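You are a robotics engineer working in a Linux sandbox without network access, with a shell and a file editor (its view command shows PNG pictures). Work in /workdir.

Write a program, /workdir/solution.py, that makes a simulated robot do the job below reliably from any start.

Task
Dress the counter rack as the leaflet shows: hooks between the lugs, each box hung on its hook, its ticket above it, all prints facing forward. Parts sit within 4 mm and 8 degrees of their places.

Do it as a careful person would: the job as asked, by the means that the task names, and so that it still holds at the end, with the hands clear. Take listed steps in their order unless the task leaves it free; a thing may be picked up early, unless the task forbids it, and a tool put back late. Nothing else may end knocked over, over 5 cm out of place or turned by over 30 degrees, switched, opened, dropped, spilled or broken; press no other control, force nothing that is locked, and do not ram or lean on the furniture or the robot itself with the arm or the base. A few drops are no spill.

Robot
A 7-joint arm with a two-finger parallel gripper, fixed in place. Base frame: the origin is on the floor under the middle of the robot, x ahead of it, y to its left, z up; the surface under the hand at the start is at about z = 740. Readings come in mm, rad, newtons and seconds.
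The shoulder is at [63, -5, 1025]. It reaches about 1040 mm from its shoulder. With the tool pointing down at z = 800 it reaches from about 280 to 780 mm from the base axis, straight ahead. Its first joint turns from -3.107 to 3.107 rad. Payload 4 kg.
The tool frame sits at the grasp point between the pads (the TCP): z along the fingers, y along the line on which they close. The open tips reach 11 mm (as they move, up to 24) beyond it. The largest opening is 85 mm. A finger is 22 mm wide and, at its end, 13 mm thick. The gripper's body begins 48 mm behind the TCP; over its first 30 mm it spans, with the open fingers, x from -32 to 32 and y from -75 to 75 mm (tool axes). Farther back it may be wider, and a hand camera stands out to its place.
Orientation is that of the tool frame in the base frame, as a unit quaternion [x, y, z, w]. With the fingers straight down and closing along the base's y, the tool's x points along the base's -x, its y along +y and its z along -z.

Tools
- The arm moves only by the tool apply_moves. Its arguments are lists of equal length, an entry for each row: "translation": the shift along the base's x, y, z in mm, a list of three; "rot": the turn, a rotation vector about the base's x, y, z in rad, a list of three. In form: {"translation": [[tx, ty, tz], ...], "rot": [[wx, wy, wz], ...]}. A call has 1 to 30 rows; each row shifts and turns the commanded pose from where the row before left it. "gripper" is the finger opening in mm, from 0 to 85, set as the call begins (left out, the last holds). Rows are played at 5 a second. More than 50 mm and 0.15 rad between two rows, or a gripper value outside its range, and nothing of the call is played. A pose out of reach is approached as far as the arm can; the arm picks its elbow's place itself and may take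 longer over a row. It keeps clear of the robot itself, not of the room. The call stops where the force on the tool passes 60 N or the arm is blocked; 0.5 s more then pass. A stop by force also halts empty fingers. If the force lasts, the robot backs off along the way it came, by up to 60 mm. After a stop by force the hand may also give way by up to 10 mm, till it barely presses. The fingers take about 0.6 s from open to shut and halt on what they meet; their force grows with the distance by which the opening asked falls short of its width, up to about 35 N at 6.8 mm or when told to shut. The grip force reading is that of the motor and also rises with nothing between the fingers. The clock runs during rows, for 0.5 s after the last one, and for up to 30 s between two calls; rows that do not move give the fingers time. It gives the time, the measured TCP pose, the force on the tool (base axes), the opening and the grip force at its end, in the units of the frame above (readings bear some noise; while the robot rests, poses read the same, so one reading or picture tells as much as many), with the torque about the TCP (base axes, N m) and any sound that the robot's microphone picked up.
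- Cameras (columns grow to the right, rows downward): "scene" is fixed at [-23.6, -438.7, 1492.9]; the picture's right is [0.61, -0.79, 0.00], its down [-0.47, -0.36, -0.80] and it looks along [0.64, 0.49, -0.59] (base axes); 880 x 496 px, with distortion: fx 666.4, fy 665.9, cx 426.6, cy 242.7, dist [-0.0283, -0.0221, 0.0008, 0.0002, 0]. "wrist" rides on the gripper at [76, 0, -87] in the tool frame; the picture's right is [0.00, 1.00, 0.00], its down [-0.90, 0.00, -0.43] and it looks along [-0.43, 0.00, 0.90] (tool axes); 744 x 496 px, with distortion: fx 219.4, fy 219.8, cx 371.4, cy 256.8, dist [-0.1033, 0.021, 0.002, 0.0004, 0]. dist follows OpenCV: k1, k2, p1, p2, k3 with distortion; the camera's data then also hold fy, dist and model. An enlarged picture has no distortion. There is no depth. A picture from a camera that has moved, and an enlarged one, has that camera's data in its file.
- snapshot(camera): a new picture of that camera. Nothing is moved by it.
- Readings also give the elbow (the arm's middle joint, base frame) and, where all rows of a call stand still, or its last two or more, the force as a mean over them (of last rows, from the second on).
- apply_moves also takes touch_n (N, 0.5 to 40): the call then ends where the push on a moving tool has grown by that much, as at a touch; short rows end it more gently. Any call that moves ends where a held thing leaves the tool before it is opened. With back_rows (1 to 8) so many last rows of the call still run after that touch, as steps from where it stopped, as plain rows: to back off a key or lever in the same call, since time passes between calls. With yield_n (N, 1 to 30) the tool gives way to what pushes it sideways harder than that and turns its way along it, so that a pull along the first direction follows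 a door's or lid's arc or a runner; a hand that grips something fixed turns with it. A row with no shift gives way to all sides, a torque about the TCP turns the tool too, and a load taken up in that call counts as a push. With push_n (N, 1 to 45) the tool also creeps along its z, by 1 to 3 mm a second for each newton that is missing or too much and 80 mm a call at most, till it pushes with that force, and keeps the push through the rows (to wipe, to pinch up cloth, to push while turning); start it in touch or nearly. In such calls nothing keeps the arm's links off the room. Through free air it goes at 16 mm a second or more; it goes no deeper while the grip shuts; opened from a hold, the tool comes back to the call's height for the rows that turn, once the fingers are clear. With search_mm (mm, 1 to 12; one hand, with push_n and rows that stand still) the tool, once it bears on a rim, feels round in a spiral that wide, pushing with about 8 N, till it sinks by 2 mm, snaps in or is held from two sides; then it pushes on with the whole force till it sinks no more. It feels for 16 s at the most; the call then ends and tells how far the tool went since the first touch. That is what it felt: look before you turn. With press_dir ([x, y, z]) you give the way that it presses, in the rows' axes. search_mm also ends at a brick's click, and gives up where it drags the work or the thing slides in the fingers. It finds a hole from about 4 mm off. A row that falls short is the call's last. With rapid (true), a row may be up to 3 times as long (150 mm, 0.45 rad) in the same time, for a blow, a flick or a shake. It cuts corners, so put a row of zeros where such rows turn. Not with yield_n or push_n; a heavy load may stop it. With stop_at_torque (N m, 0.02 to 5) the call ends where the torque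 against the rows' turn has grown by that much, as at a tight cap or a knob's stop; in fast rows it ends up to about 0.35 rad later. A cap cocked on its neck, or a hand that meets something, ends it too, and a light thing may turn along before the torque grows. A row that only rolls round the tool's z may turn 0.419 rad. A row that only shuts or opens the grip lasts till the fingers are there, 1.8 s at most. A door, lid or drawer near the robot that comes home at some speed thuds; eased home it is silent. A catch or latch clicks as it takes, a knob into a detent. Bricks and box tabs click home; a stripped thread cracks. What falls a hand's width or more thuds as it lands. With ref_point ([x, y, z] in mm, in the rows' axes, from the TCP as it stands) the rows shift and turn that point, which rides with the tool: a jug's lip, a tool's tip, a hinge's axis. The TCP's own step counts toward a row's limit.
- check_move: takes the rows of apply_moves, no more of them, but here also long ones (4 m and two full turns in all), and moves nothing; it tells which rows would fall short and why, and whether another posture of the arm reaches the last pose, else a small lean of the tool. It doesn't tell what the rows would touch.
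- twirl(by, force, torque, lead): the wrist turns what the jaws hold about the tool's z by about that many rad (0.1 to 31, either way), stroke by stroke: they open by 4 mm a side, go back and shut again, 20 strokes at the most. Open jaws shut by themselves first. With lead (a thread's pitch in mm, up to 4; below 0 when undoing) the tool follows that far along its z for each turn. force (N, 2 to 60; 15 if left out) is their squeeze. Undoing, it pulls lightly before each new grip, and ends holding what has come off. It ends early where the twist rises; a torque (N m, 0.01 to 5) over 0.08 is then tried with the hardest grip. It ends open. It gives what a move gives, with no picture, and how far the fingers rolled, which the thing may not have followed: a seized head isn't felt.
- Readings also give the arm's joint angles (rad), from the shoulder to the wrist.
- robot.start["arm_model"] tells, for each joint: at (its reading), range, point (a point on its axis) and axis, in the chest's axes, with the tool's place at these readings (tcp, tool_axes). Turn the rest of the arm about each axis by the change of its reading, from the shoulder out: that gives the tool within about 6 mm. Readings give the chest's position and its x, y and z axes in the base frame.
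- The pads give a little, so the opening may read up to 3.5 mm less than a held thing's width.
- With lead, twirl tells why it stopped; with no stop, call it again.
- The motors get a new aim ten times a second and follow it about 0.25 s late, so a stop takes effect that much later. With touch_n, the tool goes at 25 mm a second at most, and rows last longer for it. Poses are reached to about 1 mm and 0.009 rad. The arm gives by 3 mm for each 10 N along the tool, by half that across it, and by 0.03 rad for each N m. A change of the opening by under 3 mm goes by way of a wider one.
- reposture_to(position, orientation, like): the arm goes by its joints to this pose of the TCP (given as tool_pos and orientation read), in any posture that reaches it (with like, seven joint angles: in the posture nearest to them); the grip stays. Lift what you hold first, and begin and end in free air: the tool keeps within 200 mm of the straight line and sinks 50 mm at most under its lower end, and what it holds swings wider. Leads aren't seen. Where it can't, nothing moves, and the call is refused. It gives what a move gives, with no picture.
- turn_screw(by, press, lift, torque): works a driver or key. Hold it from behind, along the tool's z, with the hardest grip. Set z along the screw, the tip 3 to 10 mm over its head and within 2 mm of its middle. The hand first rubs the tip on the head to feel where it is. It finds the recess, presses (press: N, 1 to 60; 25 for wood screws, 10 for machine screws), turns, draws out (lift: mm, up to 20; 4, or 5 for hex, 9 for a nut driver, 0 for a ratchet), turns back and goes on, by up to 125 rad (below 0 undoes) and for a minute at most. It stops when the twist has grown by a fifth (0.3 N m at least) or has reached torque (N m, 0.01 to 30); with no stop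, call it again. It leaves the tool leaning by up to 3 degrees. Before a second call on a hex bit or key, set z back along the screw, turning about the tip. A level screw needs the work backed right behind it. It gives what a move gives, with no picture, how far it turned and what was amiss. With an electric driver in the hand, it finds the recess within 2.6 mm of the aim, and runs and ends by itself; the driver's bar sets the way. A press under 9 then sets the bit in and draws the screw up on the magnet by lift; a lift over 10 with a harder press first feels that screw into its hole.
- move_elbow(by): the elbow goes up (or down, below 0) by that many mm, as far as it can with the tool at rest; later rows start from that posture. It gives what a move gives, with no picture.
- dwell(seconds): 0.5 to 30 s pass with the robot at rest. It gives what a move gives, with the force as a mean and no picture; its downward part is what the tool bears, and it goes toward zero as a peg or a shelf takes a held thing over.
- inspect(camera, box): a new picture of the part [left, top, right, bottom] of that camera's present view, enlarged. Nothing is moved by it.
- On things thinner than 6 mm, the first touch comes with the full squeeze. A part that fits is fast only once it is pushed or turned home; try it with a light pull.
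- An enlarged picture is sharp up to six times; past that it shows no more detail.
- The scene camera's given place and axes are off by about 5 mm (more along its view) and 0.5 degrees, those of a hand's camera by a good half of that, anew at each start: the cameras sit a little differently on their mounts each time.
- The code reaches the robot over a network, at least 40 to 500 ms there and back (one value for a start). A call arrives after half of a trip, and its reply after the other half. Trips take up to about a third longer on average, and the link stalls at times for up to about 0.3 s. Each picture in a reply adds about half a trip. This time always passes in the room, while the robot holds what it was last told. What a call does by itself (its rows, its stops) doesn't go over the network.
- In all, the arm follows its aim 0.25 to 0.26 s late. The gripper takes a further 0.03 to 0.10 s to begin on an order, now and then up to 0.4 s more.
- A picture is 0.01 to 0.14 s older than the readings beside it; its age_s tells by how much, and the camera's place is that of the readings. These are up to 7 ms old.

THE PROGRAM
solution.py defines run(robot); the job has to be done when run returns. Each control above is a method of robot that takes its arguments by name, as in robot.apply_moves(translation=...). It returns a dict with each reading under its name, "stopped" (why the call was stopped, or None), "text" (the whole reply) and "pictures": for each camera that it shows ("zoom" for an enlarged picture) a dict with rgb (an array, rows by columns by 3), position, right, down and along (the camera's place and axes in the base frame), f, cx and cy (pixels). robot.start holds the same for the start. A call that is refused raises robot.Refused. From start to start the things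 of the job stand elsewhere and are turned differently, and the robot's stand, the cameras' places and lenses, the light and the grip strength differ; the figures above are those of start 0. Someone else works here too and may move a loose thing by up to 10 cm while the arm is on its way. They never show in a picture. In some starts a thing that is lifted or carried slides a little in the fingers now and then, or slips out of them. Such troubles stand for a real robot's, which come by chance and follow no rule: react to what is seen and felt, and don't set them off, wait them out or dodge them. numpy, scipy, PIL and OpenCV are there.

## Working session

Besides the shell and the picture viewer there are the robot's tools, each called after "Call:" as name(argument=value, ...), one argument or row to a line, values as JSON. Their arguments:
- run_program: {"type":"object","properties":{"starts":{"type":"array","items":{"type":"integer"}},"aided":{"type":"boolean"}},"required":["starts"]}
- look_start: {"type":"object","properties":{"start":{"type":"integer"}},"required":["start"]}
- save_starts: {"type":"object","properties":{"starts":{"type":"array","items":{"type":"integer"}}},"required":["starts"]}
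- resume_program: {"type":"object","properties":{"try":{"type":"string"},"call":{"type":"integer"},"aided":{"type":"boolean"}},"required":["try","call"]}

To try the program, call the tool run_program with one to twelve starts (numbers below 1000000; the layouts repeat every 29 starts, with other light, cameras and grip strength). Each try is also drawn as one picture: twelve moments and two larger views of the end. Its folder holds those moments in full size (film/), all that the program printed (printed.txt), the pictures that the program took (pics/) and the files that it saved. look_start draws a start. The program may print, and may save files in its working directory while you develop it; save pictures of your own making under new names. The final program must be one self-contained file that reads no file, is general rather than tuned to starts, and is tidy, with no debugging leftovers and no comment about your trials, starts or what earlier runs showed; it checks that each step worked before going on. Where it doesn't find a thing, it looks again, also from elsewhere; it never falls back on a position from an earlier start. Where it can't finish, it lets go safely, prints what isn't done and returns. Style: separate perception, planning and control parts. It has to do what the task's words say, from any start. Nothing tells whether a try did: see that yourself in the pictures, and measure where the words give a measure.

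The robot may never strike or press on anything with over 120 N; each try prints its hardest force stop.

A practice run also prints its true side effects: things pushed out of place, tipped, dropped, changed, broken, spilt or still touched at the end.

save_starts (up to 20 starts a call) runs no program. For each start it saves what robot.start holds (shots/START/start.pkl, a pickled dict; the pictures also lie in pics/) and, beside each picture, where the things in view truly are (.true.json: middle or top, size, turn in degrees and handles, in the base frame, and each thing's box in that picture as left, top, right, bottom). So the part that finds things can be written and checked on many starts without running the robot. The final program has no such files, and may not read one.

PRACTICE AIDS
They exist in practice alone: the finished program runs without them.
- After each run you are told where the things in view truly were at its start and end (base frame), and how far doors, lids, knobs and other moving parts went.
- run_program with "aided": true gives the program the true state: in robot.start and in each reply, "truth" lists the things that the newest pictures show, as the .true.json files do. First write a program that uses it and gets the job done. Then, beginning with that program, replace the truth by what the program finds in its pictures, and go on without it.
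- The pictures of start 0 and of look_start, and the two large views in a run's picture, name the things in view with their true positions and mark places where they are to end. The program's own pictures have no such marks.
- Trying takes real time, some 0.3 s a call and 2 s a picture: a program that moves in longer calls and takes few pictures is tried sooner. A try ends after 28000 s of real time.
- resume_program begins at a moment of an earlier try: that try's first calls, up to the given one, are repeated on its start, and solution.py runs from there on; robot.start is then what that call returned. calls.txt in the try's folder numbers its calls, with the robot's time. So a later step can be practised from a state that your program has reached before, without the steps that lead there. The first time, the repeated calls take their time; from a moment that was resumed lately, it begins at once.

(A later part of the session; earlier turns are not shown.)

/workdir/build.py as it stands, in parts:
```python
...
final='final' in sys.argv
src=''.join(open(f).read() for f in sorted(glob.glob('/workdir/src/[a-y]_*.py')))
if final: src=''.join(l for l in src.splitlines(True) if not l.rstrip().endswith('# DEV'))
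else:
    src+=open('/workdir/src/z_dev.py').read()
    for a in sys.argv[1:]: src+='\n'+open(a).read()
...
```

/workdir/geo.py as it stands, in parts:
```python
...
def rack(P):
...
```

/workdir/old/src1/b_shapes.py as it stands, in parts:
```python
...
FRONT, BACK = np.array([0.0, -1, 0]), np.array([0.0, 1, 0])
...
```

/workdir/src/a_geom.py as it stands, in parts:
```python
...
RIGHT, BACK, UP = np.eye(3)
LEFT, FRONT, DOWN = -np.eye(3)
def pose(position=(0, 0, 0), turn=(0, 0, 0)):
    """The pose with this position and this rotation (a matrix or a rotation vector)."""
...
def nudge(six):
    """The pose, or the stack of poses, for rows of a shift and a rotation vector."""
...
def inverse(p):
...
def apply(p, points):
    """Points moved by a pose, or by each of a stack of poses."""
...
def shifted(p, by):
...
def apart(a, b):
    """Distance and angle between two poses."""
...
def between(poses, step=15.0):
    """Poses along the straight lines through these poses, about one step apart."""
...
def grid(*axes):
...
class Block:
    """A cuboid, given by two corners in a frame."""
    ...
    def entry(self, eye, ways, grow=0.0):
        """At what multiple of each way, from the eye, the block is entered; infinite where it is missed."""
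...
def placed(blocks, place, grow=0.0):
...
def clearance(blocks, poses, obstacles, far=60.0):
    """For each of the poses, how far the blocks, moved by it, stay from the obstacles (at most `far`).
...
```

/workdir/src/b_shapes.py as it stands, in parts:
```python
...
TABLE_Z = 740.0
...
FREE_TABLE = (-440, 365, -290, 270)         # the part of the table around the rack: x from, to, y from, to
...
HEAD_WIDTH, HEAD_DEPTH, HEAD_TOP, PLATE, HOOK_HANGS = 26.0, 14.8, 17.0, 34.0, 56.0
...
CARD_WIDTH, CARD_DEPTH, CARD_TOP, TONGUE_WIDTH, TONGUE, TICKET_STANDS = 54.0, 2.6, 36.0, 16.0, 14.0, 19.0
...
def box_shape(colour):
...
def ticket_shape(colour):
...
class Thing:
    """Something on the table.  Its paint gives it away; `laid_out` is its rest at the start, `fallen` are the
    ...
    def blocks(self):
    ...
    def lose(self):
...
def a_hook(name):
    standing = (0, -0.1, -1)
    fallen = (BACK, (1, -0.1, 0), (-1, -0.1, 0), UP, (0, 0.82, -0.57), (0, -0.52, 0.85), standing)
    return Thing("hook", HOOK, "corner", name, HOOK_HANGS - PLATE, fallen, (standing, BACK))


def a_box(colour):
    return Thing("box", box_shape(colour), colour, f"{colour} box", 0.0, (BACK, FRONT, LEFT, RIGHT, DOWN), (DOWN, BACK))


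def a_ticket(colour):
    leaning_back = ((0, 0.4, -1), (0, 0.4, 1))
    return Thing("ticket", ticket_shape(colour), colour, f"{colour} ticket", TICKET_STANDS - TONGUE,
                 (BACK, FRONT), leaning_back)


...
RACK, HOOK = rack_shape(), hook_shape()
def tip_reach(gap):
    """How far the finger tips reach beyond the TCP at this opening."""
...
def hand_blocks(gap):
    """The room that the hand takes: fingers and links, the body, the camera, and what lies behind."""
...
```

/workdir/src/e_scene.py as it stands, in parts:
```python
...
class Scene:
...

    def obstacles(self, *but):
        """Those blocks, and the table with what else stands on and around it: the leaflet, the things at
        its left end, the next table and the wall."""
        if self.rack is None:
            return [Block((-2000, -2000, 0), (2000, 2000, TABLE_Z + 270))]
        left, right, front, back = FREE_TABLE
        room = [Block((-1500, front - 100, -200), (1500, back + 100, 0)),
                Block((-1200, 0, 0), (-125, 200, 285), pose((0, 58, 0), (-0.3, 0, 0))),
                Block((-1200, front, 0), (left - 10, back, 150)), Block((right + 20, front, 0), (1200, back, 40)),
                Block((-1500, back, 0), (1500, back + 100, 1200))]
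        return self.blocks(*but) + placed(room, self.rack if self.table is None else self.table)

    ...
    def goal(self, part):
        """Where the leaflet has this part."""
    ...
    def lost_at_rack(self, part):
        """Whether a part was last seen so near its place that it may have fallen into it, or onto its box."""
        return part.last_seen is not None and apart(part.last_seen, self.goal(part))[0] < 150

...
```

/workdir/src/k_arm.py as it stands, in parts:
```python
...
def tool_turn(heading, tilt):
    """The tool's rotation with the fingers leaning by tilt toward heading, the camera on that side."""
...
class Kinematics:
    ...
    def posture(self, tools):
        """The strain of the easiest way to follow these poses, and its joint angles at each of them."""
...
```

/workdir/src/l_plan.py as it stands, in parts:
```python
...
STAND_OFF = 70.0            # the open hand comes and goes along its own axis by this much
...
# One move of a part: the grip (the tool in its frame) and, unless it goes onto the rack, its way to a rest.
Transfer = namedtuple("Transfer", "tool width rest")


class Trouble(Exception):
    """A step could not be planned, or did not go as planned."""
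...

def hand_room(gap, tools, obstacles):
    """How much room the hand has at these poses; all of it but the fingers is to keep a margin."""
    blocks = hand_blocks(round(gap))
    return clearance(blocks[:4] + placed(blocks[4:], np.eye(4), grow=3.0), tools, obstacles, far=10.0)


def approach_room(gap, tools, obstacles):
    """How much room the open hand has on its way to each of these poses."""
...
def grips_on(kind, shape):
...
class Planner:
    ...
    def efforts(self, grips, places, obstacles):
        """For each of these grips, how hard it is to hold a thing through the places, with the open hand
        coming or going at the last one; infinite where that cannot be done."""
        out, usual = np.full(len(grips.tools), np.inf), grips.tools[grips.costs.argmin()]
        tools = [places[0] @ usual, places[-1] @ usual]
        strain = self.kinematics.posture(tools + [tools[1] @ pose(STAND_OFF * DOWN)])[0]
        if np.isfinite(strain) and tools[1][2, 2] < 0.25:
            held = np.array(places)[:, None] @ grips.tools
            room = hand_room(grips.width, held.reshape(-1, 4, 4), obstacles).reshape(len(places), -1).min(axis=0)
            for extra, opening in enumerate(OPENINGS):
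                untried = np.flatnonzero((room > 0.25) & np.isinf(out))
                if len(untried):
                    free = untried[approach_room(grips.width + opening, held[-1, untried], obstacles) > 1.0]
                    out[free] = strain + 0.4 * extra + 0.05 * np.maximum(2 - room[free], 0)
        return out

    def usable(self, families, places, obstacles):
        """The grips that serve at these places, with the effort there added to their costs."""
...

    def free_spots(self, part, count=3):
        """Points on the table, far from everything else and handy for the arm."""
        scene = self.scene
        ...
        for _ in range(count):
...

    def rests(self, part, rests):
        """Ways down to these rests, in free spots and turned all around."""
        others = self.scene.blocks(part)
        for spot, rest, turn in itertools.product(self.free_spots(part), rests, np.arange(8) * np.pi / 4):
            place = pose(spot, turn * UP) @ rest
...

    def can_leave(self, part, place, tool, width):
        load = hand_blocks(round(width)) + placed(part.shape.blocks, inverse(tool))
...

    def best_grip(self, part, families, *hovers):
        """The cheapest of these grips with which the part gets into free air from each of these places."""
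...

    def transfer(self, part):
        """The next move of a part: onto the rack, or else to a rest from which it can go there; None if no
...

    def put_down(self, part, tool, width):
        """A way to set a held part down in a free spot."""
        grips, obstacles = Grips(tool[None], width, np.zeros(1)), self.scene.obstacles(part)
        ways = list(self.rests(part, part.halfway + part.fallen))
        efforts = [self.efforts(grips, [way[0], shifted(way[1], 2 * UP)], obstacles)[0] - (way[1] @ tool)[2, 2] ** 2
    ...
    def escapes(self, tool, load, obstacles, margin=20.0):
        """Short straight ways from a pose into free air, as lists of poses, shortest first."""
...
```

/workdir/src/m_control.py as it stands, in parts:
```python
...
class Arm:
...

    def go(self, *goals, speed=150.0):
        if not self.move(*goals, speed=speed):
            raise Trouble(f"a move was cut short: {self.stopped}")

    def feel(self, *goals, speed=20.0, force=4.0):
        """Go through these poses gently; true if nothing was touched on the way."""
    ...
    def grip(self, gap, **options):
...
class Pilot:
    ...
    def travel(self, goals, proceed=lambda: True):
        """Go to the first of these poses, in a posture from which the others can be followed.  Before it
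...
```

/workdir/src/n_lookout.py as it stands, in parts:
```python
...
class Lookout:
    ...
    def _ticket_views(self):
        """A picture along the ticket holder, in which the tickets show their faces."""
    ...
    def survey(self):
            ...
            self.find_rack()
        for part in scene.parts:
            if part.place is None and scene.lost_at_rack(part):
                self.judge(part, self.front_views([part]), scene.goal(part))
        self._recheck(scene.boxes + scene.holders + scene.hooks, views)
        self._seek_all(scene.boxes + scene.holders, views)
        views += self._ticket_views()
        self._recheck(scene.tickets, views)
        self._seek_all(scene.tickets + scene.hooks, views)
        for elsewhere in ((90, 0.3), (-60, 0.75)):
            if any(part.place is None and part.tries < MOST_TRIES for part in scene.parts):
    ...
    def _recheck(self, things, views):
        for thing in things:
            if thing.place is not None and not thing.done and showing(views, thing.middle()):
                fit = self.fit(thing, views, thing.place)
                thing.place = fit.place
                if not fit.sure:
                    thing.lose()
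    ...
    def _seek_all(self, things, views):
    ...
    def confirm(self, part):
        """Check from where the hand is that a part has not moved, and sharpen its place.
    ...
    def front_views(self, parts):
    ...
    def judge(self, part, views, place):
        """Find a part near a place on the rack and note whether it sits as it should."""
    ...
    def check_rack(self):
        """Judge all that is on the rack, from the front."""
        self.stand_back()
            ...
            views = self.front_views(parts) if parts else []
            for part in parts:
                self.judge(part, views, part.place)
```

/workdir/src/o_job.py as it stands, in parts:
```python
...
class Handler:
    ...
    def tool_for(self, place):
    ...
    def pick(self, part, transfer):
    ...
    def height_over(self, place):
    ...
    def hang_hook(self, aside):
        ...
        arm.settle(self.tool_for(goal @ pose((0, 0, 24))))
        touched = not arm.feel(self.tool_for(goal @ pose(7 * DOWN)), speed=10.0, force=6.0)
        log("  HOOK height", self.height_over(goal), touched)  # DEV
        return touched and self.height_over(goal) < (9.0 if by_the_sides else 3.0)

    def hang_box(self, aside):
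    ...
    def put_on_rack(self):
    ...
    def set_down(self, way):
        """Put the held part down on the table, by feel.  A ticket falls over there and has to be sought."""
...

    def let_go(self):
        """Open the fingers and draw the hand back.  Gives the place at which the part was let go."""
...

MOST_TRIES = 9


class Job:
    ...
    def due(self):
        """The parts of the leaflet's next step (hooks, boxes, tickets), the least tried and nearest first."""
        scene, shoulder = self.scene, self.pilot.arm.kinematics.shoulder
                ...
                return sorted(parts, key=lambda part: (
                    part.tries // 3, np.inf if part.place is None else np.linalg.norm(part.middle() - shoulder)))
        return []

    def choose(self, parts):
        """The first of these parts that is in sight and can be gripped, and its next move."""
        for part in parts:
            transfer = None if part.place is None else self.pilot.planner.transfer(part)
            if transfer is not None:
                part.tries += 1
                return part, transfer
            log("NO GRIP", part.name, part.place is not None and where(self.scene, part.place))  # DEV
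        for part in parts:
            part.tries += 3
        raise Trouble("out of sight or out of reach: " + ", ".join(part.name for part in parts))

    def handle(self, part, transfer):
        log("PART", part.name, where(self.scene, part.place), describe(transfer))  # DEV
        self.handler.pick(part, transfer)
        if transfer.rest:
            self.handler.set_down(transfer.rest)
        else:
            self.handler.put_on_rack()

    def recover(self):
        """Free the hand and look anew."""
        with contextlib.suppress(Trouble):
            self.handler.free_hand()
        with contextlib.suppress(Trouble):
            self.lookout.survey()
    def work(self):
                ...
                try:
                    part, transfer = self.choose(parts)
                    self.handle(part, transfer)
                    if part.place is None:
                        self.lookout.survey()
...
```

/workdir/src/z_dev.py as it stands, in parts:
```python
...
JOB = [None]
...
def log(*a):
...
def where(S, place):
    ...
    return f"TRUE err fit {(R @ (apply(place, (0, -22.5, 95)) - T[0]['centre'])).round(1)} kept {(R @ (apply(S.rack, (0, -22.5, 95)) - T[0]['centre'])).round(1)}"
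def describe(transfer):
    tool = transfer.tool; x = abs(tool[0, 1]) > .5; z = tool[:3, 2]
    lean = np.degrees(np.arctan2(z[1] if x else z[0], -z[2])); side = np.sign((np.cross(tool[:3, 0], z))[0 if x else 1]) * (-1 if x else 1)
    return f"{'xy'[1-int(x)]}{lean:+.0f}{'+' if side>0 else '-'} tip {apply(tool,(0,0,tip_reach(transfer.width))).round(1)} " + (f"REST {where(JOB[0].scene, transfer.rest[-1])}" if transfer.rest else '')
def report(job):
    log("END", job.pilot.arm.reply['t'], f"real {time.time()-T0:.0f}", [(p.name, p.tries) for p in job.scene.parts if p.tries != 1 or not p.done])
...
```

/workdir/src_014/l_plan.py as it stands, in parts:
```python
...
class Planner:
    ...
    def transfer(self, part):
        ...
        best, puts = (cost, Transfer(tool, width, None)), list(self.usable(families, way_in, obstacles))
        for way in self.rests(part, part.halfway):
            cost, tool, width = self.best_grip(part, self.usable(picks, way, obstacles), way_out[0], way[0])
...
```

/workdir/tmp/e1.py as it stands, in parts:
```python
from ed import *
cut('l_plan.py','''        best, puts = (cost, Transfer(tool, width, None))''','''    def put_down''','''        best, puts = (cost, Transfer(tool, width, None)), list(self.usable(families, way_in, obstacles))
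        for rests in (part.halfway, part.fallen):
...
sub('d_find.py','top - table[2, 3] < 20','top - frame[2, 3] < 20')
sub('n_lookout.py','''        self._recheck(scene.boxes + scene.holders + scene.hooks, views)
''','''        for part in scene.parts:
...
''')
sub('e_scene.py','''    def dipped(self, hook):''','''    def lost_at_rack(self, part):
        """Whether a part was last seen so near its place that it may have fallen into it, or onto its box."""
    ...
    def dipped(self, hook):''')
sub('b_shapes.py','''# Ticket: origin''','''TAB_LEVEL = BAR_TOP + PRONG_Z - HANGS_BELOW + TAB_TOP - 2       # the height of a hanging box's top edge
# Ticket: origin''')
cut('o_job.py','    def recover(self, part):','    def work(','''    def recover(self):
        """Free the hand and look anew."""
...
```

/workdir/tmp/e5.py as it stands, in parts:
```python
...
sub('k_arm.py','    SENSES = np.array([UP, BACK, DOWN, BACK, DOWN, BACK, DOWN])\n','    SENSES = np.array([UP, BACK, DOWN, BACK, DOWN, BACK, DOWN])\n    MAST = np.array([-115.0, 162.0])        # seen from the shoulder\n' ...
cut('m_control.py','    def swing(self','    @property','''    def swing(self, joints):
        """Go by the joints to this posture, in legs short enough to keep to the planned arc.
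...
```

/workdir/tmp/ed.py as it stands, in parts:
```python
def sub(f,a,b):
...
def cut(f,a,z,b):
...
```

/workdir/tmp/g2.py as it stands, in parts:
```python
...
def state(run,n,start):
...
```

```bash
cd /workdir && awk '/^PART middle hook \[-126/{f=1} f{print} /JUDGE left hook/{exit}' runs/024_start21/log.txt | grep -v "picture\|swing" | cut -c1-215 | sed 's/stopped in row/STOP/; s/: the force on the tool changed.*//' | tail -62; python3 tmp/ov.py 024_start21 3 500 "[29,30,31,32,33,34]"
```

```text
      move t=235.9 at [ -0.7  -6.9 263.2] miss [-0.   0.7  0.9] 0.007 F [-0.5 -0.5 -0.4] gap 25.7  
      move t=237.5 at [ -0.5  -6.2 262.6] miss [0.7 0.5 0.3] 0.004 F [-0.2 -0.2  0.3] gap 25.7  
      move t=238.4 at [ -0.2  -7.1 262.7] miss [-0.2  0.2  0.4] 0.004 F [ 0.4  0.6 -1.1] gap 25.7  
      move t=240.0 at [  0.6  -7.3 247.7] miss [-0.4 -0.6 -0.6] 0.006 F [ 0.3 -0.5 -0.5] gap 25.7 {'touch_n': 4.0} 
      move t=240.9 at [ -1.   -5.2 246.5] miss [0.2 1.  0.2] 0.007 F [-0.3  0.1  0.5] gap 25.7  
      move t=241.8 at [ -0.6  -5.4 246.1] miss [-0.   0.6 -0.2] 0.007 F [-2.6  0.3  2.2] gap 25.7  
      move t=242.7 at [ -0.2  -5.8 246.2] miss [-0.4  0.2 -0.1] 0.003 F [-4.4  0.2  1.3] gap 25.7  
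      move t=246.6 at [  1.5  -6.6 218.7] miss [-1.2 -1.5  3.4] 0.005 F [-3.2  0.3  1.7] gap 25.7 {'touch_n': 6.0} STOP 16
  HOOK height -3.622765952037099 True
      grip t=248.2 at [  2.3  -4.7 218.7] miss [0. 0. 0.] 0.000 F [ 0.3 -0.1  0.7] gap 42.0 42.0 
      move t=250.1 at [  1.9 -31.5 283.6] miss [-1.2  0.4 -0.3] 0.000 F [0.4 0.2 0.2] gap 42.0  
    fit middle hook pics [25] score 0.90 sup 0.90 moved [-0.9  0.7  1.9] [-0.2  0.7  1.2] TRUE err [ 0.8 -1.  -0.5] tilt 1/1
  JUDGE middle hook 0.90 misfit 0.49 [ 0.6 -0.6 -1.7] [-0.4  0.6  1. ]
PART left hook [-180. -181.   56.] yaw -27 down [-0.   -0.02 -1.  ] x+34+ tip [0.  0.  8.5] 
      move t=260.4 at [-204.1 -229.9  139.2] miss [-1.1 -1.1 -1.8] 0.006 F [1.  0.9 1.2] gap 42.0  
      grip t=261.9 at [-204.  -229.9  139.3] miss [0. 0. 0.] 0.000 F [ 0.6 -0.1 -0.6] gap 42.0 42.0 
    fit left hook pics [26] score 0.85 sup 0.84 moved [-0.2 -0.3 -0.2] [ 0.   0.1 -0.1] TRUE err [-0.3 -0.2 -0.5] tilt 1/1
      move t=264.8 at [-199.7 -218.7  126.3] miss [ 0.2 -0.5  1.9] 0.004 F [0.2 0.  0.1] gap 42.0  
      move t=267.7 at [-189.4 -192.8   82.5] miss [ 0.6  2.3 -0.9] 0.009 F [ 0.1  0.5 -0.2] gap 42.0 {'touch_n': 4.0} 
    fit left hook pics [27] score 0.91 sup 0.89 moved [ 0.  -0.3 -0.1] [-0.1  0.1  0.2] TRUE err [-0.3 -0.5 -0.5] tilt 1/1
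      move t=270.6 at [-186.8 -194.    83.7] miss [-0.3 -0.2  0.4] 0.008 F [-0.1  0.3 -1.1] gap 42.0 {'touch_n': 4.0} 
      grip t=272.4 at [-186.9 -194.    83.9] miss [0. 0. 0.] 0.000 F [ 0.3 -0.3  1. ] gap 26.0 0 
      grip t=273.9 at [-186.8 -194.1   83.9] miss [0. 0. 0.] 0.000 F [ 0.  -1.1  1. ] gap 26.0 0 
      move t=276.6 at [-186.4 -192.4  126.1] miss [ 1.7 -0.4 -1.8] 0.002 F [0.  0.5 0.3] gap 26.0  
    held left hook pics [28] score 0.81 sup 0.92 moved [ 0.3 -0.1 -2.2] [-1.3  0.   0.5] TRUE err [-0.2 -1.7 -1.4] tilt 0/1
      move t=280.0 at [-188.4 -194.2  218.1] miss [-1.8  2.   1.8] 0.002 F [ 0.2  0.2 -0.9] gap 26.0  
  RACK again 0.75 0.95 [-0.2 -0.  -0.1] [ 0.  0. -0.] TRUE err fit [-0.4 -0.1 -0.1] kept [-0.2 -0.  -0. ]
      move t=287.4 at [-90.9 -13.2 259.3] miss [ 0.5  0.9 -0.5] 0.006 F [-0.4 -0.4 -0.4] gap 26.0  
    held left hook pics [30] score 0.82 sup 0.95 moved [ 0.3 -0.   0.2] [ 0.  -0.2  0. ] TRUE err [ 0.4 -1.3 -1.6] tilt 0/1
      move t=290.1 at [-90.  -15.8 255.1] miss [-0.6 -0.  -0.5] 0.004 F [ 0.  -0.3  0.1] gap 26.0  
      move t=291.7 at [-89.3 -16.3 242.4] miss [-1.1 -0.7  0.8] 0.008 F [-0.1 -0.2 -0.2] gap 26.0 {'touch_n': 4.0} 
      move t=292.6 at [-90.3 -14.5 240.2] miss [-0.8  0.3  0.6] 0.008 F [-2.1  0.  -0.4] gap 26.0  
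      move t=293.5 at [-90.9 -14.1 239.4] miss [-0.4  0.9 -0.2] 0.004 F [-3.2 -0.6  0.1] gap 26.0  
      move t=294.3 at [-90.5 -14.  239.5] miss [-0.3  0.5 -0.1] 0.007 F [-3.3  0.9 -0.8] gap 26.0  
      move t=295.3 at [-90.4 -14.3 239.4] miss [-0.6  0.4 -0.2] 0.005 F [-6.7  1.4  1.2] gap 26.0  
      move t=299.1 at [-89.1 -14.1 212.8] miss [-0.4 -0.9  4.2] 0.007 F [-5.1  0.2  2.5] gap 26.0 {'touch_n': 6.0} 
  HOOK height -2.6995672630103513 False
      move t=301.4 at [-90.  -11.9 255.5] miss [ 1.8 -0.  -4.1] 0.012 F [-0.5 -0.1 -0.1] gap 26.0  
    held left hook pics [31] score 0.82 sup 0.93 moved [ 0.3 -0.1 -0.3] [-0.3 -0.2  0. ] TRUE err [-0.1 -1.6 -2.3] tilt 0/2
      move t=304.1 at [-89.1 -14.9 255.7] miss [ 0.4 -0.9 -0.1] 0.007 F [0.2 0.5 0.6] gap 26.0  
      move t=305.1 at [-90.1 -15.3 256.3] miss [0.  0.1 0.5] 0.004 F [-0.2 -0.1  0.2] gap 26.0  
      move t=306.5 at [-89.4 -15.3 242.3] miss [ 0.  -0.6  0.5] 0.007 F [ 1.4  0.2 -0.7] gap 26.0 {'touch_n': 4.0} 
      move t=307.4 at [-89.9 -14.  239.4] miss [-0.2 -0.1 -0.4] 0.008 F [-1.7 -1.   0. ] gap 26.0  
      move t=308.3 at [-90.2 -14.7 239.4] miss [-0.9  0.2 -0.4] 0.004 F [ 0.2  0.2 -0.4] gap 26.0  
      move t=309.1 at [-89.9 -14.5 239.3] miss [-0.7 -0.1 -0.5] 0.003 F [-3.6  0.8 -0.5] gap 26.0  
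      move t=310.0 at [-89.7 -13.9 239.5] miss [-0.1 -0.3 -0.3] 0.013 F [-4.9 -1.1 -0.2] gap 26.0  
      move t=313.9 at [-90.7 -14.5 212.5] miss [-0.7  0.7  3.7] 0.012 F [-5.4 -0.4  4.2] gap 26.0 {'touch_n': 6.0} 
  HOOK height -3.1427942326932587 False
      move t=316.1 at [-89.7 -10.4 257.6] miss [ 3.4 -0.3 -2.2] 0.008 F [-0.1  0.5 -0.2] gap 26.0  
    held left hook pics [32] score 0.82 sup 0.90 moved [ 0.2 -0.1  0.1] [-0.2  0.2  0.2] TRUE err [-0.3 -1.2 -1.5] tilt 0/1
      move t=319.0 at [-88.9 -15.1 254.7] miss [ 0.3  0.4 -0.9] 0.009 F [ 0.5 -0.4 -0.7] gap 26.0  
      move t=319.9 at [-88.3 -16.1 256.2] miss [-0.7 -0.2  0.6] 0.006 F [ 0.4 -0.3 -0.8] gap 26.0  
      move t=321.0 at [-88.8 -15.  255.3] miss [ 0.4  0.3 -0.3] 0.005 F [ 0.8  0.3 -0.6] gap 26.0  
      move t=322.6 at [-88.6 -15.3 242.5] miss [0.1 0.1 0.9] 0.005 F [-0.5 -0.4 -0.8] gap 26.0 {'touch_n': 4.0} 
      move t=323.5 at [-89.  -14.3 239.8] miss [-0.4  0.5  0.2] 0.003 F [-1.   0.9  0.4] gap 26.0  
      move t=324.3 at [-88.6 -14.3 239.6] miss [-0.4  0.1 -0. ] 0.005 F [-3.7  0.   0.3] gap 26.0  
      move t=328.1 at [-86.8 -14.8 218.4] miss [-0.9 -1.7  9.8] 0.007 F [-0.7 -0.5  0.5] gap 26.0 {'touch_n': 6.0} STOP 16
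  HOOK height 2.8545099903718167 True
      grip t=329.8 at [-86.9 -14.8 218.5] miss [0. 0. 0.] 0.000 F [-0.1 -0.4 -0.5] gap 41.8 42.0 
      move t=331.9 at [-88.2 -55.3 273.3] miss [ 0.9  1.4 -1.7] 0.002 F [0.  0.3 0.7] gap 41.8  
    fit left hook pics [33] score 0.76 sup 0.86 moved [ 0.3  0.6 -1.9] [  1.1 -13.6   0.1] TRUE err [ 0.2 -0.4 -1.6] tilt 14/14
  JUDGE left hook 0.76 misfit 1.69 [ 3.5 -0.2  0.9] [  1.4 -13.4  -0.1]
```

View /workdir/tmp/m.jpg

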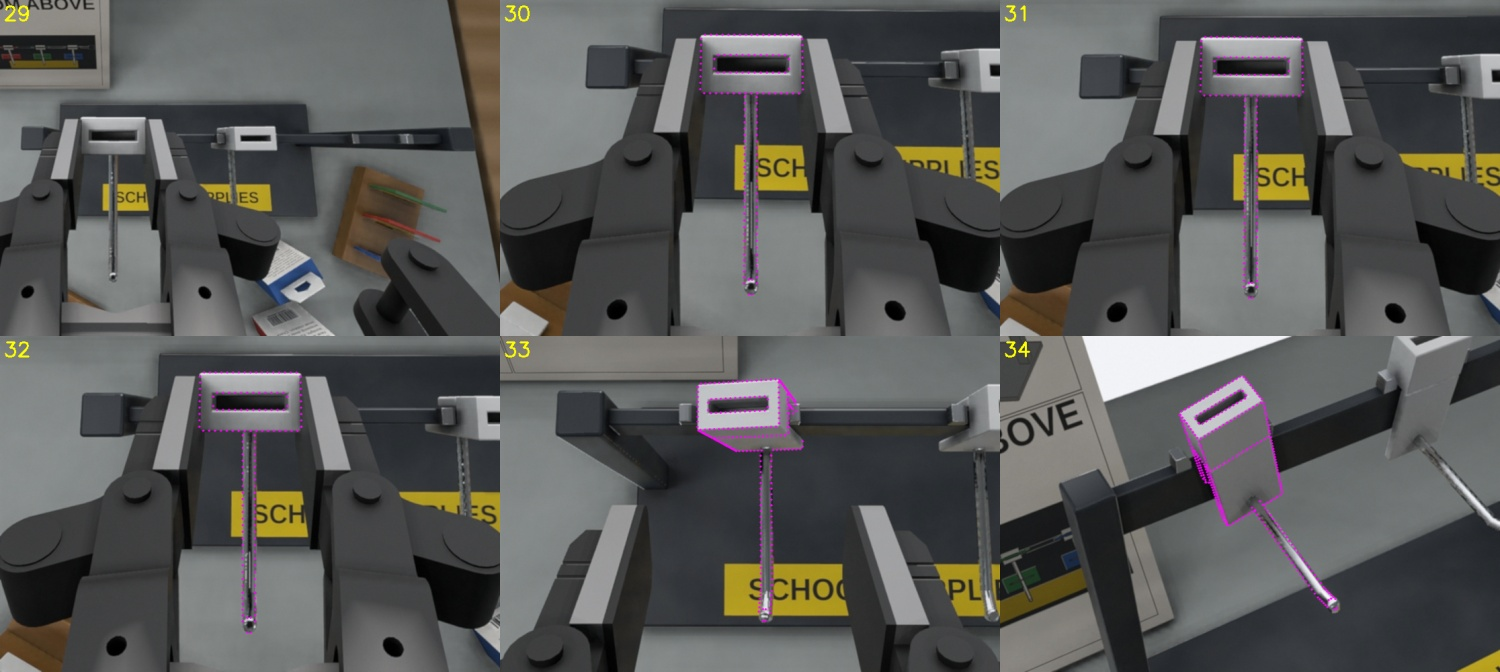

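```bash
cd /workdir && cat > tmp/e3.py <<'E'
from ed import *
sub('l_plan.py','''Transfer = namedtuple("Transfer", "tool width rest")
''','''Transfer = namedtuple("Transfer", "tool width rest")
# A pull on a part that no grip takes: the tool with its shut fingers on the part, and the shift along the table.
Drag = namedtuple("Drag", "tool shift")
''')
sub('l_plan.py','''        strain = self.kinematics.posture(tools + [tools[1] @ pose(STAND_OFF * DOWN)])[0]
        if np.isfinite(strain) and tools[1][2, 2] < 0.25:
''','''        strain = np.inf if tools[1][2, 2] > 0.25 else self.kinematics.posture(tools + [backed_off(tools[1])])[0]
        if np.isfinite(strain):
''')
sub('l_plan.py','''def hand_room(gap, tools, obstacles):''','''def backed_off(tool):
    return tool @ pose(STAND_OFF * DOWN)


def hand_room(gap, tools, obstacles):''')
cut('l_plan.py','    def free_spots(','    def can_leave(','''    def handiness(self, part, points):
        """How far these points on the table are from everything else, less how awkward they are for the arm."""
        post, obstacles = [Block((-1, -1, 2), (1, 1, 60))], self.scene.obstacles(part, table=False)
        room = clearance(post, nudge(np.hstack([points, 0 * points])), obstacles, far=140.0)
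        return room - 0.25 * np.abs(np.linalg.norm((points - self.kinematics.shoulder)[:, :2], axis=1) - 480)

    def free_spots(self, part, count=3):
        points = apply(self.scene.table, grid(np.arange(-380, 310, 20), np.arange(-200, 1, 20), [0]))
        worth, spots = self.handiness(part, points), []
        for _ in range(count):
            spots.append(points[worth.argmax()])
            worth[np.linalg.norm(points - spots[-1], axis=1) < 90] = -np.inf
        return spots

    def rests(self, part, rests):
        """Ways down to these rests, in free spots and turned all around."""
        others = self.scene.blocks(part)
        for spot, rest, turn in itertools.product(self.free_spots(part), rests, np.arange(8) * np.pi / 4):
            place = pose(spot, turn * UP) @ rest
            if clearance(part.shape.blocks, place[None], others)[0] > 15:
                yield [shifted(place, 15 * UP), place]

''')
cut('l_plan.py','    def transfer(self, part):','    def put_down(','''    def stations(self, part, obstacles):
        """Ways down to rests, each with the least cost of getting the part from there onto the rack, in up to
        three moves; cheapest first.  A ticket that is set down leaning back falls over with its print up."""
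        families, ways = grips_on(part.kind, part.shape), list(self.rests(part, part.halfway))
        *efforts, at_rack = [np.concatenate([self.efforts(grips, way, obstacles) for grips in families])
                             for way in ways + [self.scene.way_in(part)]]
        takes = np.reshape(efforts, (len(ways), len(at_rack))) + np.concatenate([grips.costs for grips in families])
        onward, steps = (takes + at_rack).min(axis=1), np.array([(takes + at).min(axis=1) for at in efforts])
        for index, way in enumerate(ways):
            if part.kind == "ticket" and abs(way[-1][2, 1]) < 0.9:
                onward[index], steps[:, index] = 5.0, np.inf
        for _ in range(2 if ways else 0):
            onward = np.minimum(onward, (steps + onward[:, None] + 1).min(axis=0))
        return [(onward[index], ways[index]) for index in np.argsort(onward)]

    def transfer(self, part):
        """The next move of a part: onto the rack, or else to the best rest on the way; None if no grip takes it."""
        obstacles, way_out, way_in = self.scene.obstacles(part), self.scene.way_out(part), self.scene.way_in(part)
        picks = list(self.usable(grips_on(part.kind, part.shape), way_out, obstacles))
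        least, tool, width = self.best_grip(part, self.usable(picks, way_in, obstacles), way_out[0], way_in[0])
        best = Transfer(tool, width, None)
        for onward, way in self.stations(part, obstacles) if picks and least > 4 else ():
            if onward + 1 + min(grips.costs.min() for grips in picks) >= least:
                break
            cost, tool, width = self.best_grip(part, self.usable(picks, way, obstacles), way_out[0], way[0])
            if cost + onward + 1 < least:
                least, best = cost + onward + 1, Transfer(tool, width, way)
        return best if np.isfinite(least) else None

    def presses(self, part, obstacles):
        """Poses in which the shut fingers can come down on a part; those near its middle and upright first."""
        middle, found = part.middle(), []
        for x, y in grid((0, -14, 14), (0, -14, 14)):
            eye = middle + (x, y, 200)
            depth = min(block.entry(eye, DOWN) for block in part.blocks())
            for heading, tilt in grid(np.arange(16) * np.pi / 8, np.arange(-3, 6) / 4) if np.isfinite(depth) else ():
                tool = pose(eye + depth * DOWN, tool_turn(heading, tilt)) @ pose((11 * np.sign(tilt), 0, -tip_reach(0)))
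                found.append((0.05 * np.hypot(x, y) + abs(tilt - 0.2), tool))
        tools = np.array([tool for _, tool in sorted(found, key=lambda item: item[0])])
        return tools[approach_room(0, pose(4 * UP) @ tools, obstacles + part.blocks()) > 1.0]

    def drag(self, part):
        """How a part that lies about can be drawn to where there is more room; None if it cannot."""
        scene, foot = self.scene, np.array([*part.middle()[:2], TABLE_Z])
        if part.middle()[2] > TABLE_Z + 60 or (part.kind != "box" and part.place[2, 2] > 0.9):
            return None
        obstacles, (left, right, front, back) = scene.obstacles(part), FREE_TABLE
        tools, lifted = self.presses(part, obstacles), shifted(part.place, 4 * UP)
        shifts = np.array([length * pose(turn=angle * UP)[:3, 0]
                           for length, angle in grid((40, 80, 120, 170), np.arange(24) * np.pi / 12)])
        x, y, _ = apply(inverse(scene.table), foot + shifts).T
        gains = self.handiness(part, foot + shifts) - self.handiness(part, foot[None]) - 0.1 * np.hypot(*shifts.T[:2])
        gains[(x < left) | (x > right) | (y < front + 70) | (y > back)] = -np.inf
        for shift in shifts[np.argsort(-gains)][:np.sum(gains > 5)] if len(tools) else ():
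            room = clearance(part.shape.blocks, between([lifted, shifted(lifted, shift)], 8.0), obstacles)
            if room.min() < min(room[0], 3.0) - 0.5:
                continue
            ways = between([pose(2 * UP), pose(2 * UP + shift)])[:, None] @ tools
            free = hand_room(0, ways.reshape(-1, 4, 4), obstacles).reshape(len(ways), -1).min(axis=0) > 1.0
            for tool in tools[free & (approach_room(0, pose(4 * UP) @ ways[-1], obstacles) > 1.0)]:
                ends = [backed_off(tool), tool, shifted(tool, shift), backed_off(shifted(tool, shift))]
                if self.kinematics.posture(ends)[0] < 2 and all(
                        self.escapes(shifted(end, 6 * UP), hand_blocks(0), scene.obstacles()) for end in ends[::3]):
                    return Drag(tool, shift)
        return None

''')
sub('e_scene.py','''    def obstacles(self, *but):''','''    def obstacles(self, *but, table=True):''')
sub('e_scene.py','''        return self.blocks(*but) + placed(room, self.rack if self.table is None else self.table)''',
'''        return self.blocks(*but) + placed(room if table else room[1:], self.rack if self.table is None else self.table)''')
sub('b_shapes.py','''    standing = (0, -0.1, -1)
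    fallen = (BACK, (1, -0.1, 0), (-1, -0.1, 0), UP, (0, 0.82, -0.57), (0, -0.52, 0.85), standing)
    return Thing("hook", HOOK, "corner", name, HOOK_HANGS - PLATE, fallen, (standing, BACK))
''','''    steady = (BACK, (1, -0.1, 0), (-1, -0.1, 0), (0, -0.1, -1))
    fallen = steady + (UP, (0, 0.82, -0.57), (0, -0.52, 0.85))
    return Thing("hook", HOOK, "corner", name, HOOK_HANGS - PLATE, fallen, steady)
''')
sub('b_shapes.py','''    return Thing("box", box_shape(colour), colour, f"{colour} box", 0.0, (BACK, FRONT, LEFT, RIGHT, DOWN), (DOWN, BACK))
''','''    steady = (BACK, FRONT, LEFT, RIGHT, DOWN)
    return Thing("box", box_shape(colour), colour, f"{colour} box", 0.0, steady, steady)
''')
sub('b_shapes.py','''    leaning_back = ((0, 0.4, -1), (0, 0.4, 1))
    return Thing("ticket", ticket_shape(colour), colour, f"{colour} ticket", TICKET_STANDS - TONGUE,
                 (BACK, FRONT), leaning_back)
''','''    flat, leaning_back = (BACK, FRONT), ((0, 0.4, -1), (0, 0.4, 1))
    return Thing("ticket", ticket_shape(colour), colour, f"{colour} ticket", TICKET_STANDS - TONGUE,
                 flat, flat + leaning_back)
''')
sub('l_plan.py','self.rests(part, part.halfway + part.fallen)','self.rests(part)')
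sub('l_plan.py','self.rests(part, part.halfway)','self.rests(part)')
sub('l_plan.py','''    def rests(self, part, rests):
        """Ways down to these rests, in free spots and turned all around."""''','''    def rests(self, part):
        """Ways down to the part's rests, in free spots and turned all around."""''')
sub('l_plan.py','self.free_spots(part), rests, np','self.free_spots(part), part.halfway, np')
# control
sub('m_control.py','''    def go(self, *goals, speed=150.0):
        if not self.move(*goals, speed=speed):
''','''    def go(self, *goals, speed=150.0):
        """Go through these poses, and make up what an earlier push has left between aim and hand."""
        if not self.move(*goals, speed=speed) and (self.stopped or not self.move(goals[-1], speed=speed)):
''')
sub('o_job.py','''        touched = not arm.feel(self.tool_for(goal @ pose(7 * DOWN)), speed=10.0, force=6.0)
        log("  HOOK height", self.height_over(goal), touched)  # DEV
        return touched and self.height_over(goal) < (9.0 if by_the_sides else 3.0)
''','''        arm.feel(self.tool_for(goal @ pose(11 * DOWN)), speed=10.0, force=5.0)
        log("  HOOK height", self.height_over(goal), bool(arm.stopped))  # DEV
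        return -8.0 < self.height_over(goal) < (9.0 if by_the_sides else 3.0)
''')
sub('o_job.py','''    def let_go(self):''','''    def drag(self, part, drag):
        """Press the shut fingers on a part and draw it along.  It has to be sought afterwards."""
        arm, above = self.arm, shifted(drag.tool, 6 * UP)
        arm.grip(0)
        self.pilot.travel([backed_off(above), above, shifted(above, drag.shift)])
        self.lookout.confirm(part)
        part.lose()
        if arm.feel(above, speed=25.0) and not arm.feel(shifted(drag.tool, 8 * DOWN), speed=8.0, force=3.0):
            arm.move(shifted(arm.tool, drag.shift), speed=20.0, push_n=5.0, press_dir=DOWN.tolist())
            part.last_seen = shifted(part.last_seen, drag.shift)
        clear = shifted(arm.tool, max(above[2, 3] - arm.tool[2, 3], 0) * UP)
        arm.go(clear, backed_off(clear), speed=60.0)

    def let_go(self):''')
cut('o_job.py','    def choose(self, parts):','    def recover(','''    def choose(self, parts):
        """The first of these parts that is in sight and can be got at, and its next move."""
        planner = self.pilot.planner
        for part in parts:
            move = None if part.place is None else planner.transfer(part) or planner.drag(part)
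            if move is not None:
                part.tries += 1
                return part, move
            log("NO GRIP", part.name, part.place is not None and where(self.scene, part.place))  # DEV
        for part in parts:
            part.tries += ROUND
        raise Trouble("out of sight or out of reach: " + ", ".join(part.name for part in parts))

    def handle(self, part, move):
        log("PART", part.name, where(self.scene, part.place), describe(move))  # DEV
        if isinstance(move, Drag):
            self.handler.drag(part, move)
        elif move.rest:
            self.handler.pick(part, move)
            self.handler.set_down(move.rest)
        else:
            self.handler.pick(part, move)
            self.handler.put_on_rack()

''')
sub('o_job.py','''                    part, transfer = self.choose(parts)
                    self.handle(part, transfer)
''','''                    part, move = self.choose(parts)
                    self.handle(part, move)
''')
sub('o_job.py','''MOST_TRIES = 9
''','''ROUND, MOST_TRIES = 5, 20   # a part is tried so often before the others get their turn, and so often in all
''')
sub('o_job.py','''        """The parts of the leaflet's next step (hooks, boxes, tickets), the least tried and nearest first."""''',
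'''        """The parts of the leaflet's next step (hooks, boxes, tickets): those begun first, then the nearest."""''')
sub('o_job.py','''                    part.tries // 3, np.inf if''','''                    part.tries // ROUND, -part.tries,
                    np.inf if''')
sub('n_lookout.py','''        for part in scene.parts:
            if part.place is None and scene.lost_at_rack(part):
                self.judge(part, self.front_views([part]), scene.goal(part))
        self._recheck(scene.boxes + scene.holders + scene.hooks, views)
        self._seek_all(scene.boxes + scene.holders, views)
        views += self._ticket_views()
        self._recheck(scene.tickets, views)
        self._seek_all(scene.tickets + scene.hooks, views)
''','''        self._recheck(scene.boxes + scene.holders + scene.hooks, views)
        self._seek_all(scene.boxes + scene.holders, views)
        views += self._ticket_views()
        self._recheck(scene.tickets, views)
        self._seek_all(scene.tickets + scene.hooks, views)
''')
sub('n_lookout.py','''        for thing in things:
            if thing.place is None and thing.tries < MOST_TRIES:
''','''        for thing in things:
            if thing.place is None and self.scene.lost_at_rack(thing):
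                self.judge(thing, self.front_views([thing]), self.scene.goal(thing))
            if thing.place is None and thing.tries < MOST_TRIES:
''')
sub('e_scene.py','''        return part.last_seen is not None and apart(part.last_seen, self.goal(part))[0] < 150''',
'''        return part in self.parts and part.last_seen is not None and apart(part.last_seen, self.goal(part))[0] < 150''')
sub('n_lookout.py','''        """Judge all that is on the rack, from the front."""''','''        """Judge all that is on the rack, from the front.  A hook is hidden by its box and vouched for by it."""''')
sub('n_lookout.py','''            for part in parts:
                self.judge(part, views, part.place)
''','''            for part in parts[::-1]:
                if part.kind != "hook" or not self.scene.boxes[seat].done:
                    self.judge(part, views, part.place)
''')
sub('z_dev.py','''def describe(transfer):
''','''def describe(transfer):
    if isinstance(transfer, Drag):
        R = JOB[0].scene.rack[:3, :3].T
        return f"DRAG by {(R @ transfer.shift).round()} z {R @ transfer.tool[:3, 2]} x {R @ transfer.tool[:3, 0]}"
''')
import re
for f in ('o_job.py',):
    s=open('/workdir/src/'+f).read()
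    s=re.sub(r'(tools\[-1\]|grasp|arm\.tool) @ pose\(STAND_OFF \* DOWN\)',r'backed_off(\1)',s); open('/workdir/src/'+f,'w').write(s)
E
cd tmp && python3 e3.py && cd .. && python3 build.py && grep -n "STAND_OFF" src/*.py | cut -c1-150; cat > tmp/g4.py <<'E'
import sys; sys.path.insert(0,'/workdir')
from tmp.g2 import *
def plan(S,P,part):
    t0=time.time(); tr=P.transfer(part); t1=time.time()
    if tr: return describe(tr.tool)+(' REST '+where(S,tr.rest[-1]) if tr.rest else '')+f' {t1-t0:.0f}s'
    d=P.drag(part); R=S.rack[:3,:3].T
    return (f"DRAG by {(R @ d.shift).round()} z {R @ d.tool[:3, 2]} x {R @ d.tool[:3, 0]}" if d else 'NONE')+f' {t1-t0:.0f}s {time.time()-t1:.0f}s'
if __name__=='__main__':
  for run,n,start,name in [('024_start9',42,9,'left hook'),('024_start14',40,14,'right hook'),('024_start28',46,28,'right hook'),('024_start14',89,14,'green box'),('024_start21',130,21,'red ticket'),('024_start24',163,24,'green ticket'),('023_start9',60,9,'left hook'),('024_start28',205,28,'red ticket')]:
    S,L,V,P=state(run,n,start); part=[p for p in S.parts if p.name==name][0]
    if part.place is None: print('none'); continue
    print(run,name,where(S,part.place),'->',plan(S,P,part),flush=True)
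E
python3 tmp/g4.py
```

```text
2040 lines
src/l_plan.py:7:STAND_OFF = 70.0            # the open hand comes and goes along its own axis by this much
src/l_plan.py:28:    return tool @ pose(STAND_OFF * DOWN)
src/l_plan.py:39:    ways = tools[:, None] @ nudge(grid([0], [0], np.linspace(0, -STAND_OFF, 4), [0], [0], [0]))
024_start9 left hook [-199.  -32.    7.] yaw 60 down [0. 1. 0.] -> DRAG by [-39. -10.   0.] z [ 0.48  0.48 -0.73] x [0.52 0.52 0.68] 3s 1s
024_start14 right hook [150. -20.  20.] yaw -48 down [ 1.    0.01 -0.02] -> DRAG by [ -31. -116.    0.] z [ 0.59  0.6  -0.54] x [0.38 0.38 0.84] 2s 0s
024_start28 right hook [-25. -16.  15.] yaw -7 down [-0.01  1.    0.  ] -> NONE 0s 2s
024_start14 green box [-110. -101.   25.] yaw -18 down [-1. -0. -0.] -> DRAG by [  31. -116.    0.] z [-0.    0.25 -0.97] x [-0.    0.97  0.25] 1s 1s
024_start21 red ticket [ -75. -118.    1.] yaw 69 down [ 0. -1.  0.] -> DRAG by [ 85. -85.   0.] z [-0.23  0.09 -0.97] x [-0.89  0.37  0.25] 2s 3s
024_start24 green ticket [  5. -43.  10.] yaw 67 down [0. 1. 0.] -> DRAG by [ -44. -164.    0.] z [ 0.32  0.78 -0.54] x [0.21 0.5  0.84] 4s 5s
023_start9 left hook [-212.  -64.   12.] yaw 159 down [-1.    0.01  0.02] -> y-90- REST [  47. -205.   14.] yaw -129 down [-1.  -0.1  0. ] 100s
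none
```

```bash
cd /workdir && cat > tmp/g5.py <<'E'
import sys; sys.path.insert(0,'/workdir')
from tmp.g4 import *
S,L,V,P=state('024_start28',46,28); part=S.hooks[2]
obs=S.obstacles(part)
T=P.presses(part,obs); R=S.rack[:3,:3].T
print(len(T)); 
for t in T[:20]: print(R@t[:3,2],R@t[:3,0],P.kinematics.posture([backed_off(t),t])[0])
for t in S.things:
    if t.place is not None: print(t.name,where(S,t.place))
import cProfile,pstats
part=S.boxes[0]; print([ (len(grips_on(p.kind,p.shape)),sum(len(g.tools) for g in grips_on(p.kind,p.shape))) for p in S.parts[::3]])
pr=cProfile.Profile(); pr.enable(); P.stations(part,S.obstacles(part)); pr.disable(); pstats.Stats(pr).sort_stats('cumtime').print_stats(8)
E
python3 tmp/g5.py | cut -c1-150
```

```text
1
[-0.88  0.36 -0.32] [-0.29  0.12  0.95] 0.012929062890844955
red box [ 113. -195.   88.] yaw 5 down [-0.  0. -1.]
green box [  10. -240.   80.] yaw -78 down [ 0. -0. -1.]
blue box [  11. -175.   62.] yaw 6 down [ 0.  0. -1.]
hook holder [-122. -164.   -0.] yaw -15 down [-0. -0. -1.]
ticket holder [257. -71.  -0.] yaw -15 down [-0.01  0.01 -1.  ]
red ticket [257. -71.  19.] yaw -15 down [ 0.    0.05 -1.  ]
green ticket [266. -37.  18.] yaw -15 down [ 0.   -0.05 -1.  ]
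blue ticket [ 248. -107.   18.] yaw -15 down [ 0.   -0.04 -1.  ]
left hook [-91.   0. 184.] yaw 1 down [ 0.    0.01 -1.  ]
middle hook [ -0.  -0. 185.] yaw 0 down [ 0.01 -0.04 -1.  ]
right hook [-25. -16.  15.] yaw -7 down [-0.01  1.    0.  ]
[(102, 5054), (88, 1188), (64, 7340)]
         3286910 function calls in 55.015 seconds

   Ordered by: cumulative time
   List reduced from 159 to 8 due to restriction <8>

   ncalls  tottime  percall  cumtime  percall filename:lineno(function)
        1    0.090    0.090   55.011   55.011 /workdir/src/l_plan.py:140(stations)
    10648    0.723    0.000   54.757    0.005 /workdir/src/l_plan.py:79(efforts)
     5856    0.176    0.000   37.833    0.006 /workdir/src/l_plan.py:31(hand_room)
     5977    9.910    0.002   34.507    0.006 /workdir/src/a_geom.py:132(clearance)
     8524    0.388    0.000   14.545    0.002 /workdir/src/k_arm.py:87(posture)
   121108   12.720    0.000   12.720    0.000 {method 'reduce' of 'numpy.ufunc' objects}
     1826    0.078    0.000   12.372    0.007 /workdir/src/l_plan.py:37(approach_room)
    29002    0.079    0.000    9.351    0.000 {method 'max' of 'numpy.ndarray' objects}
```

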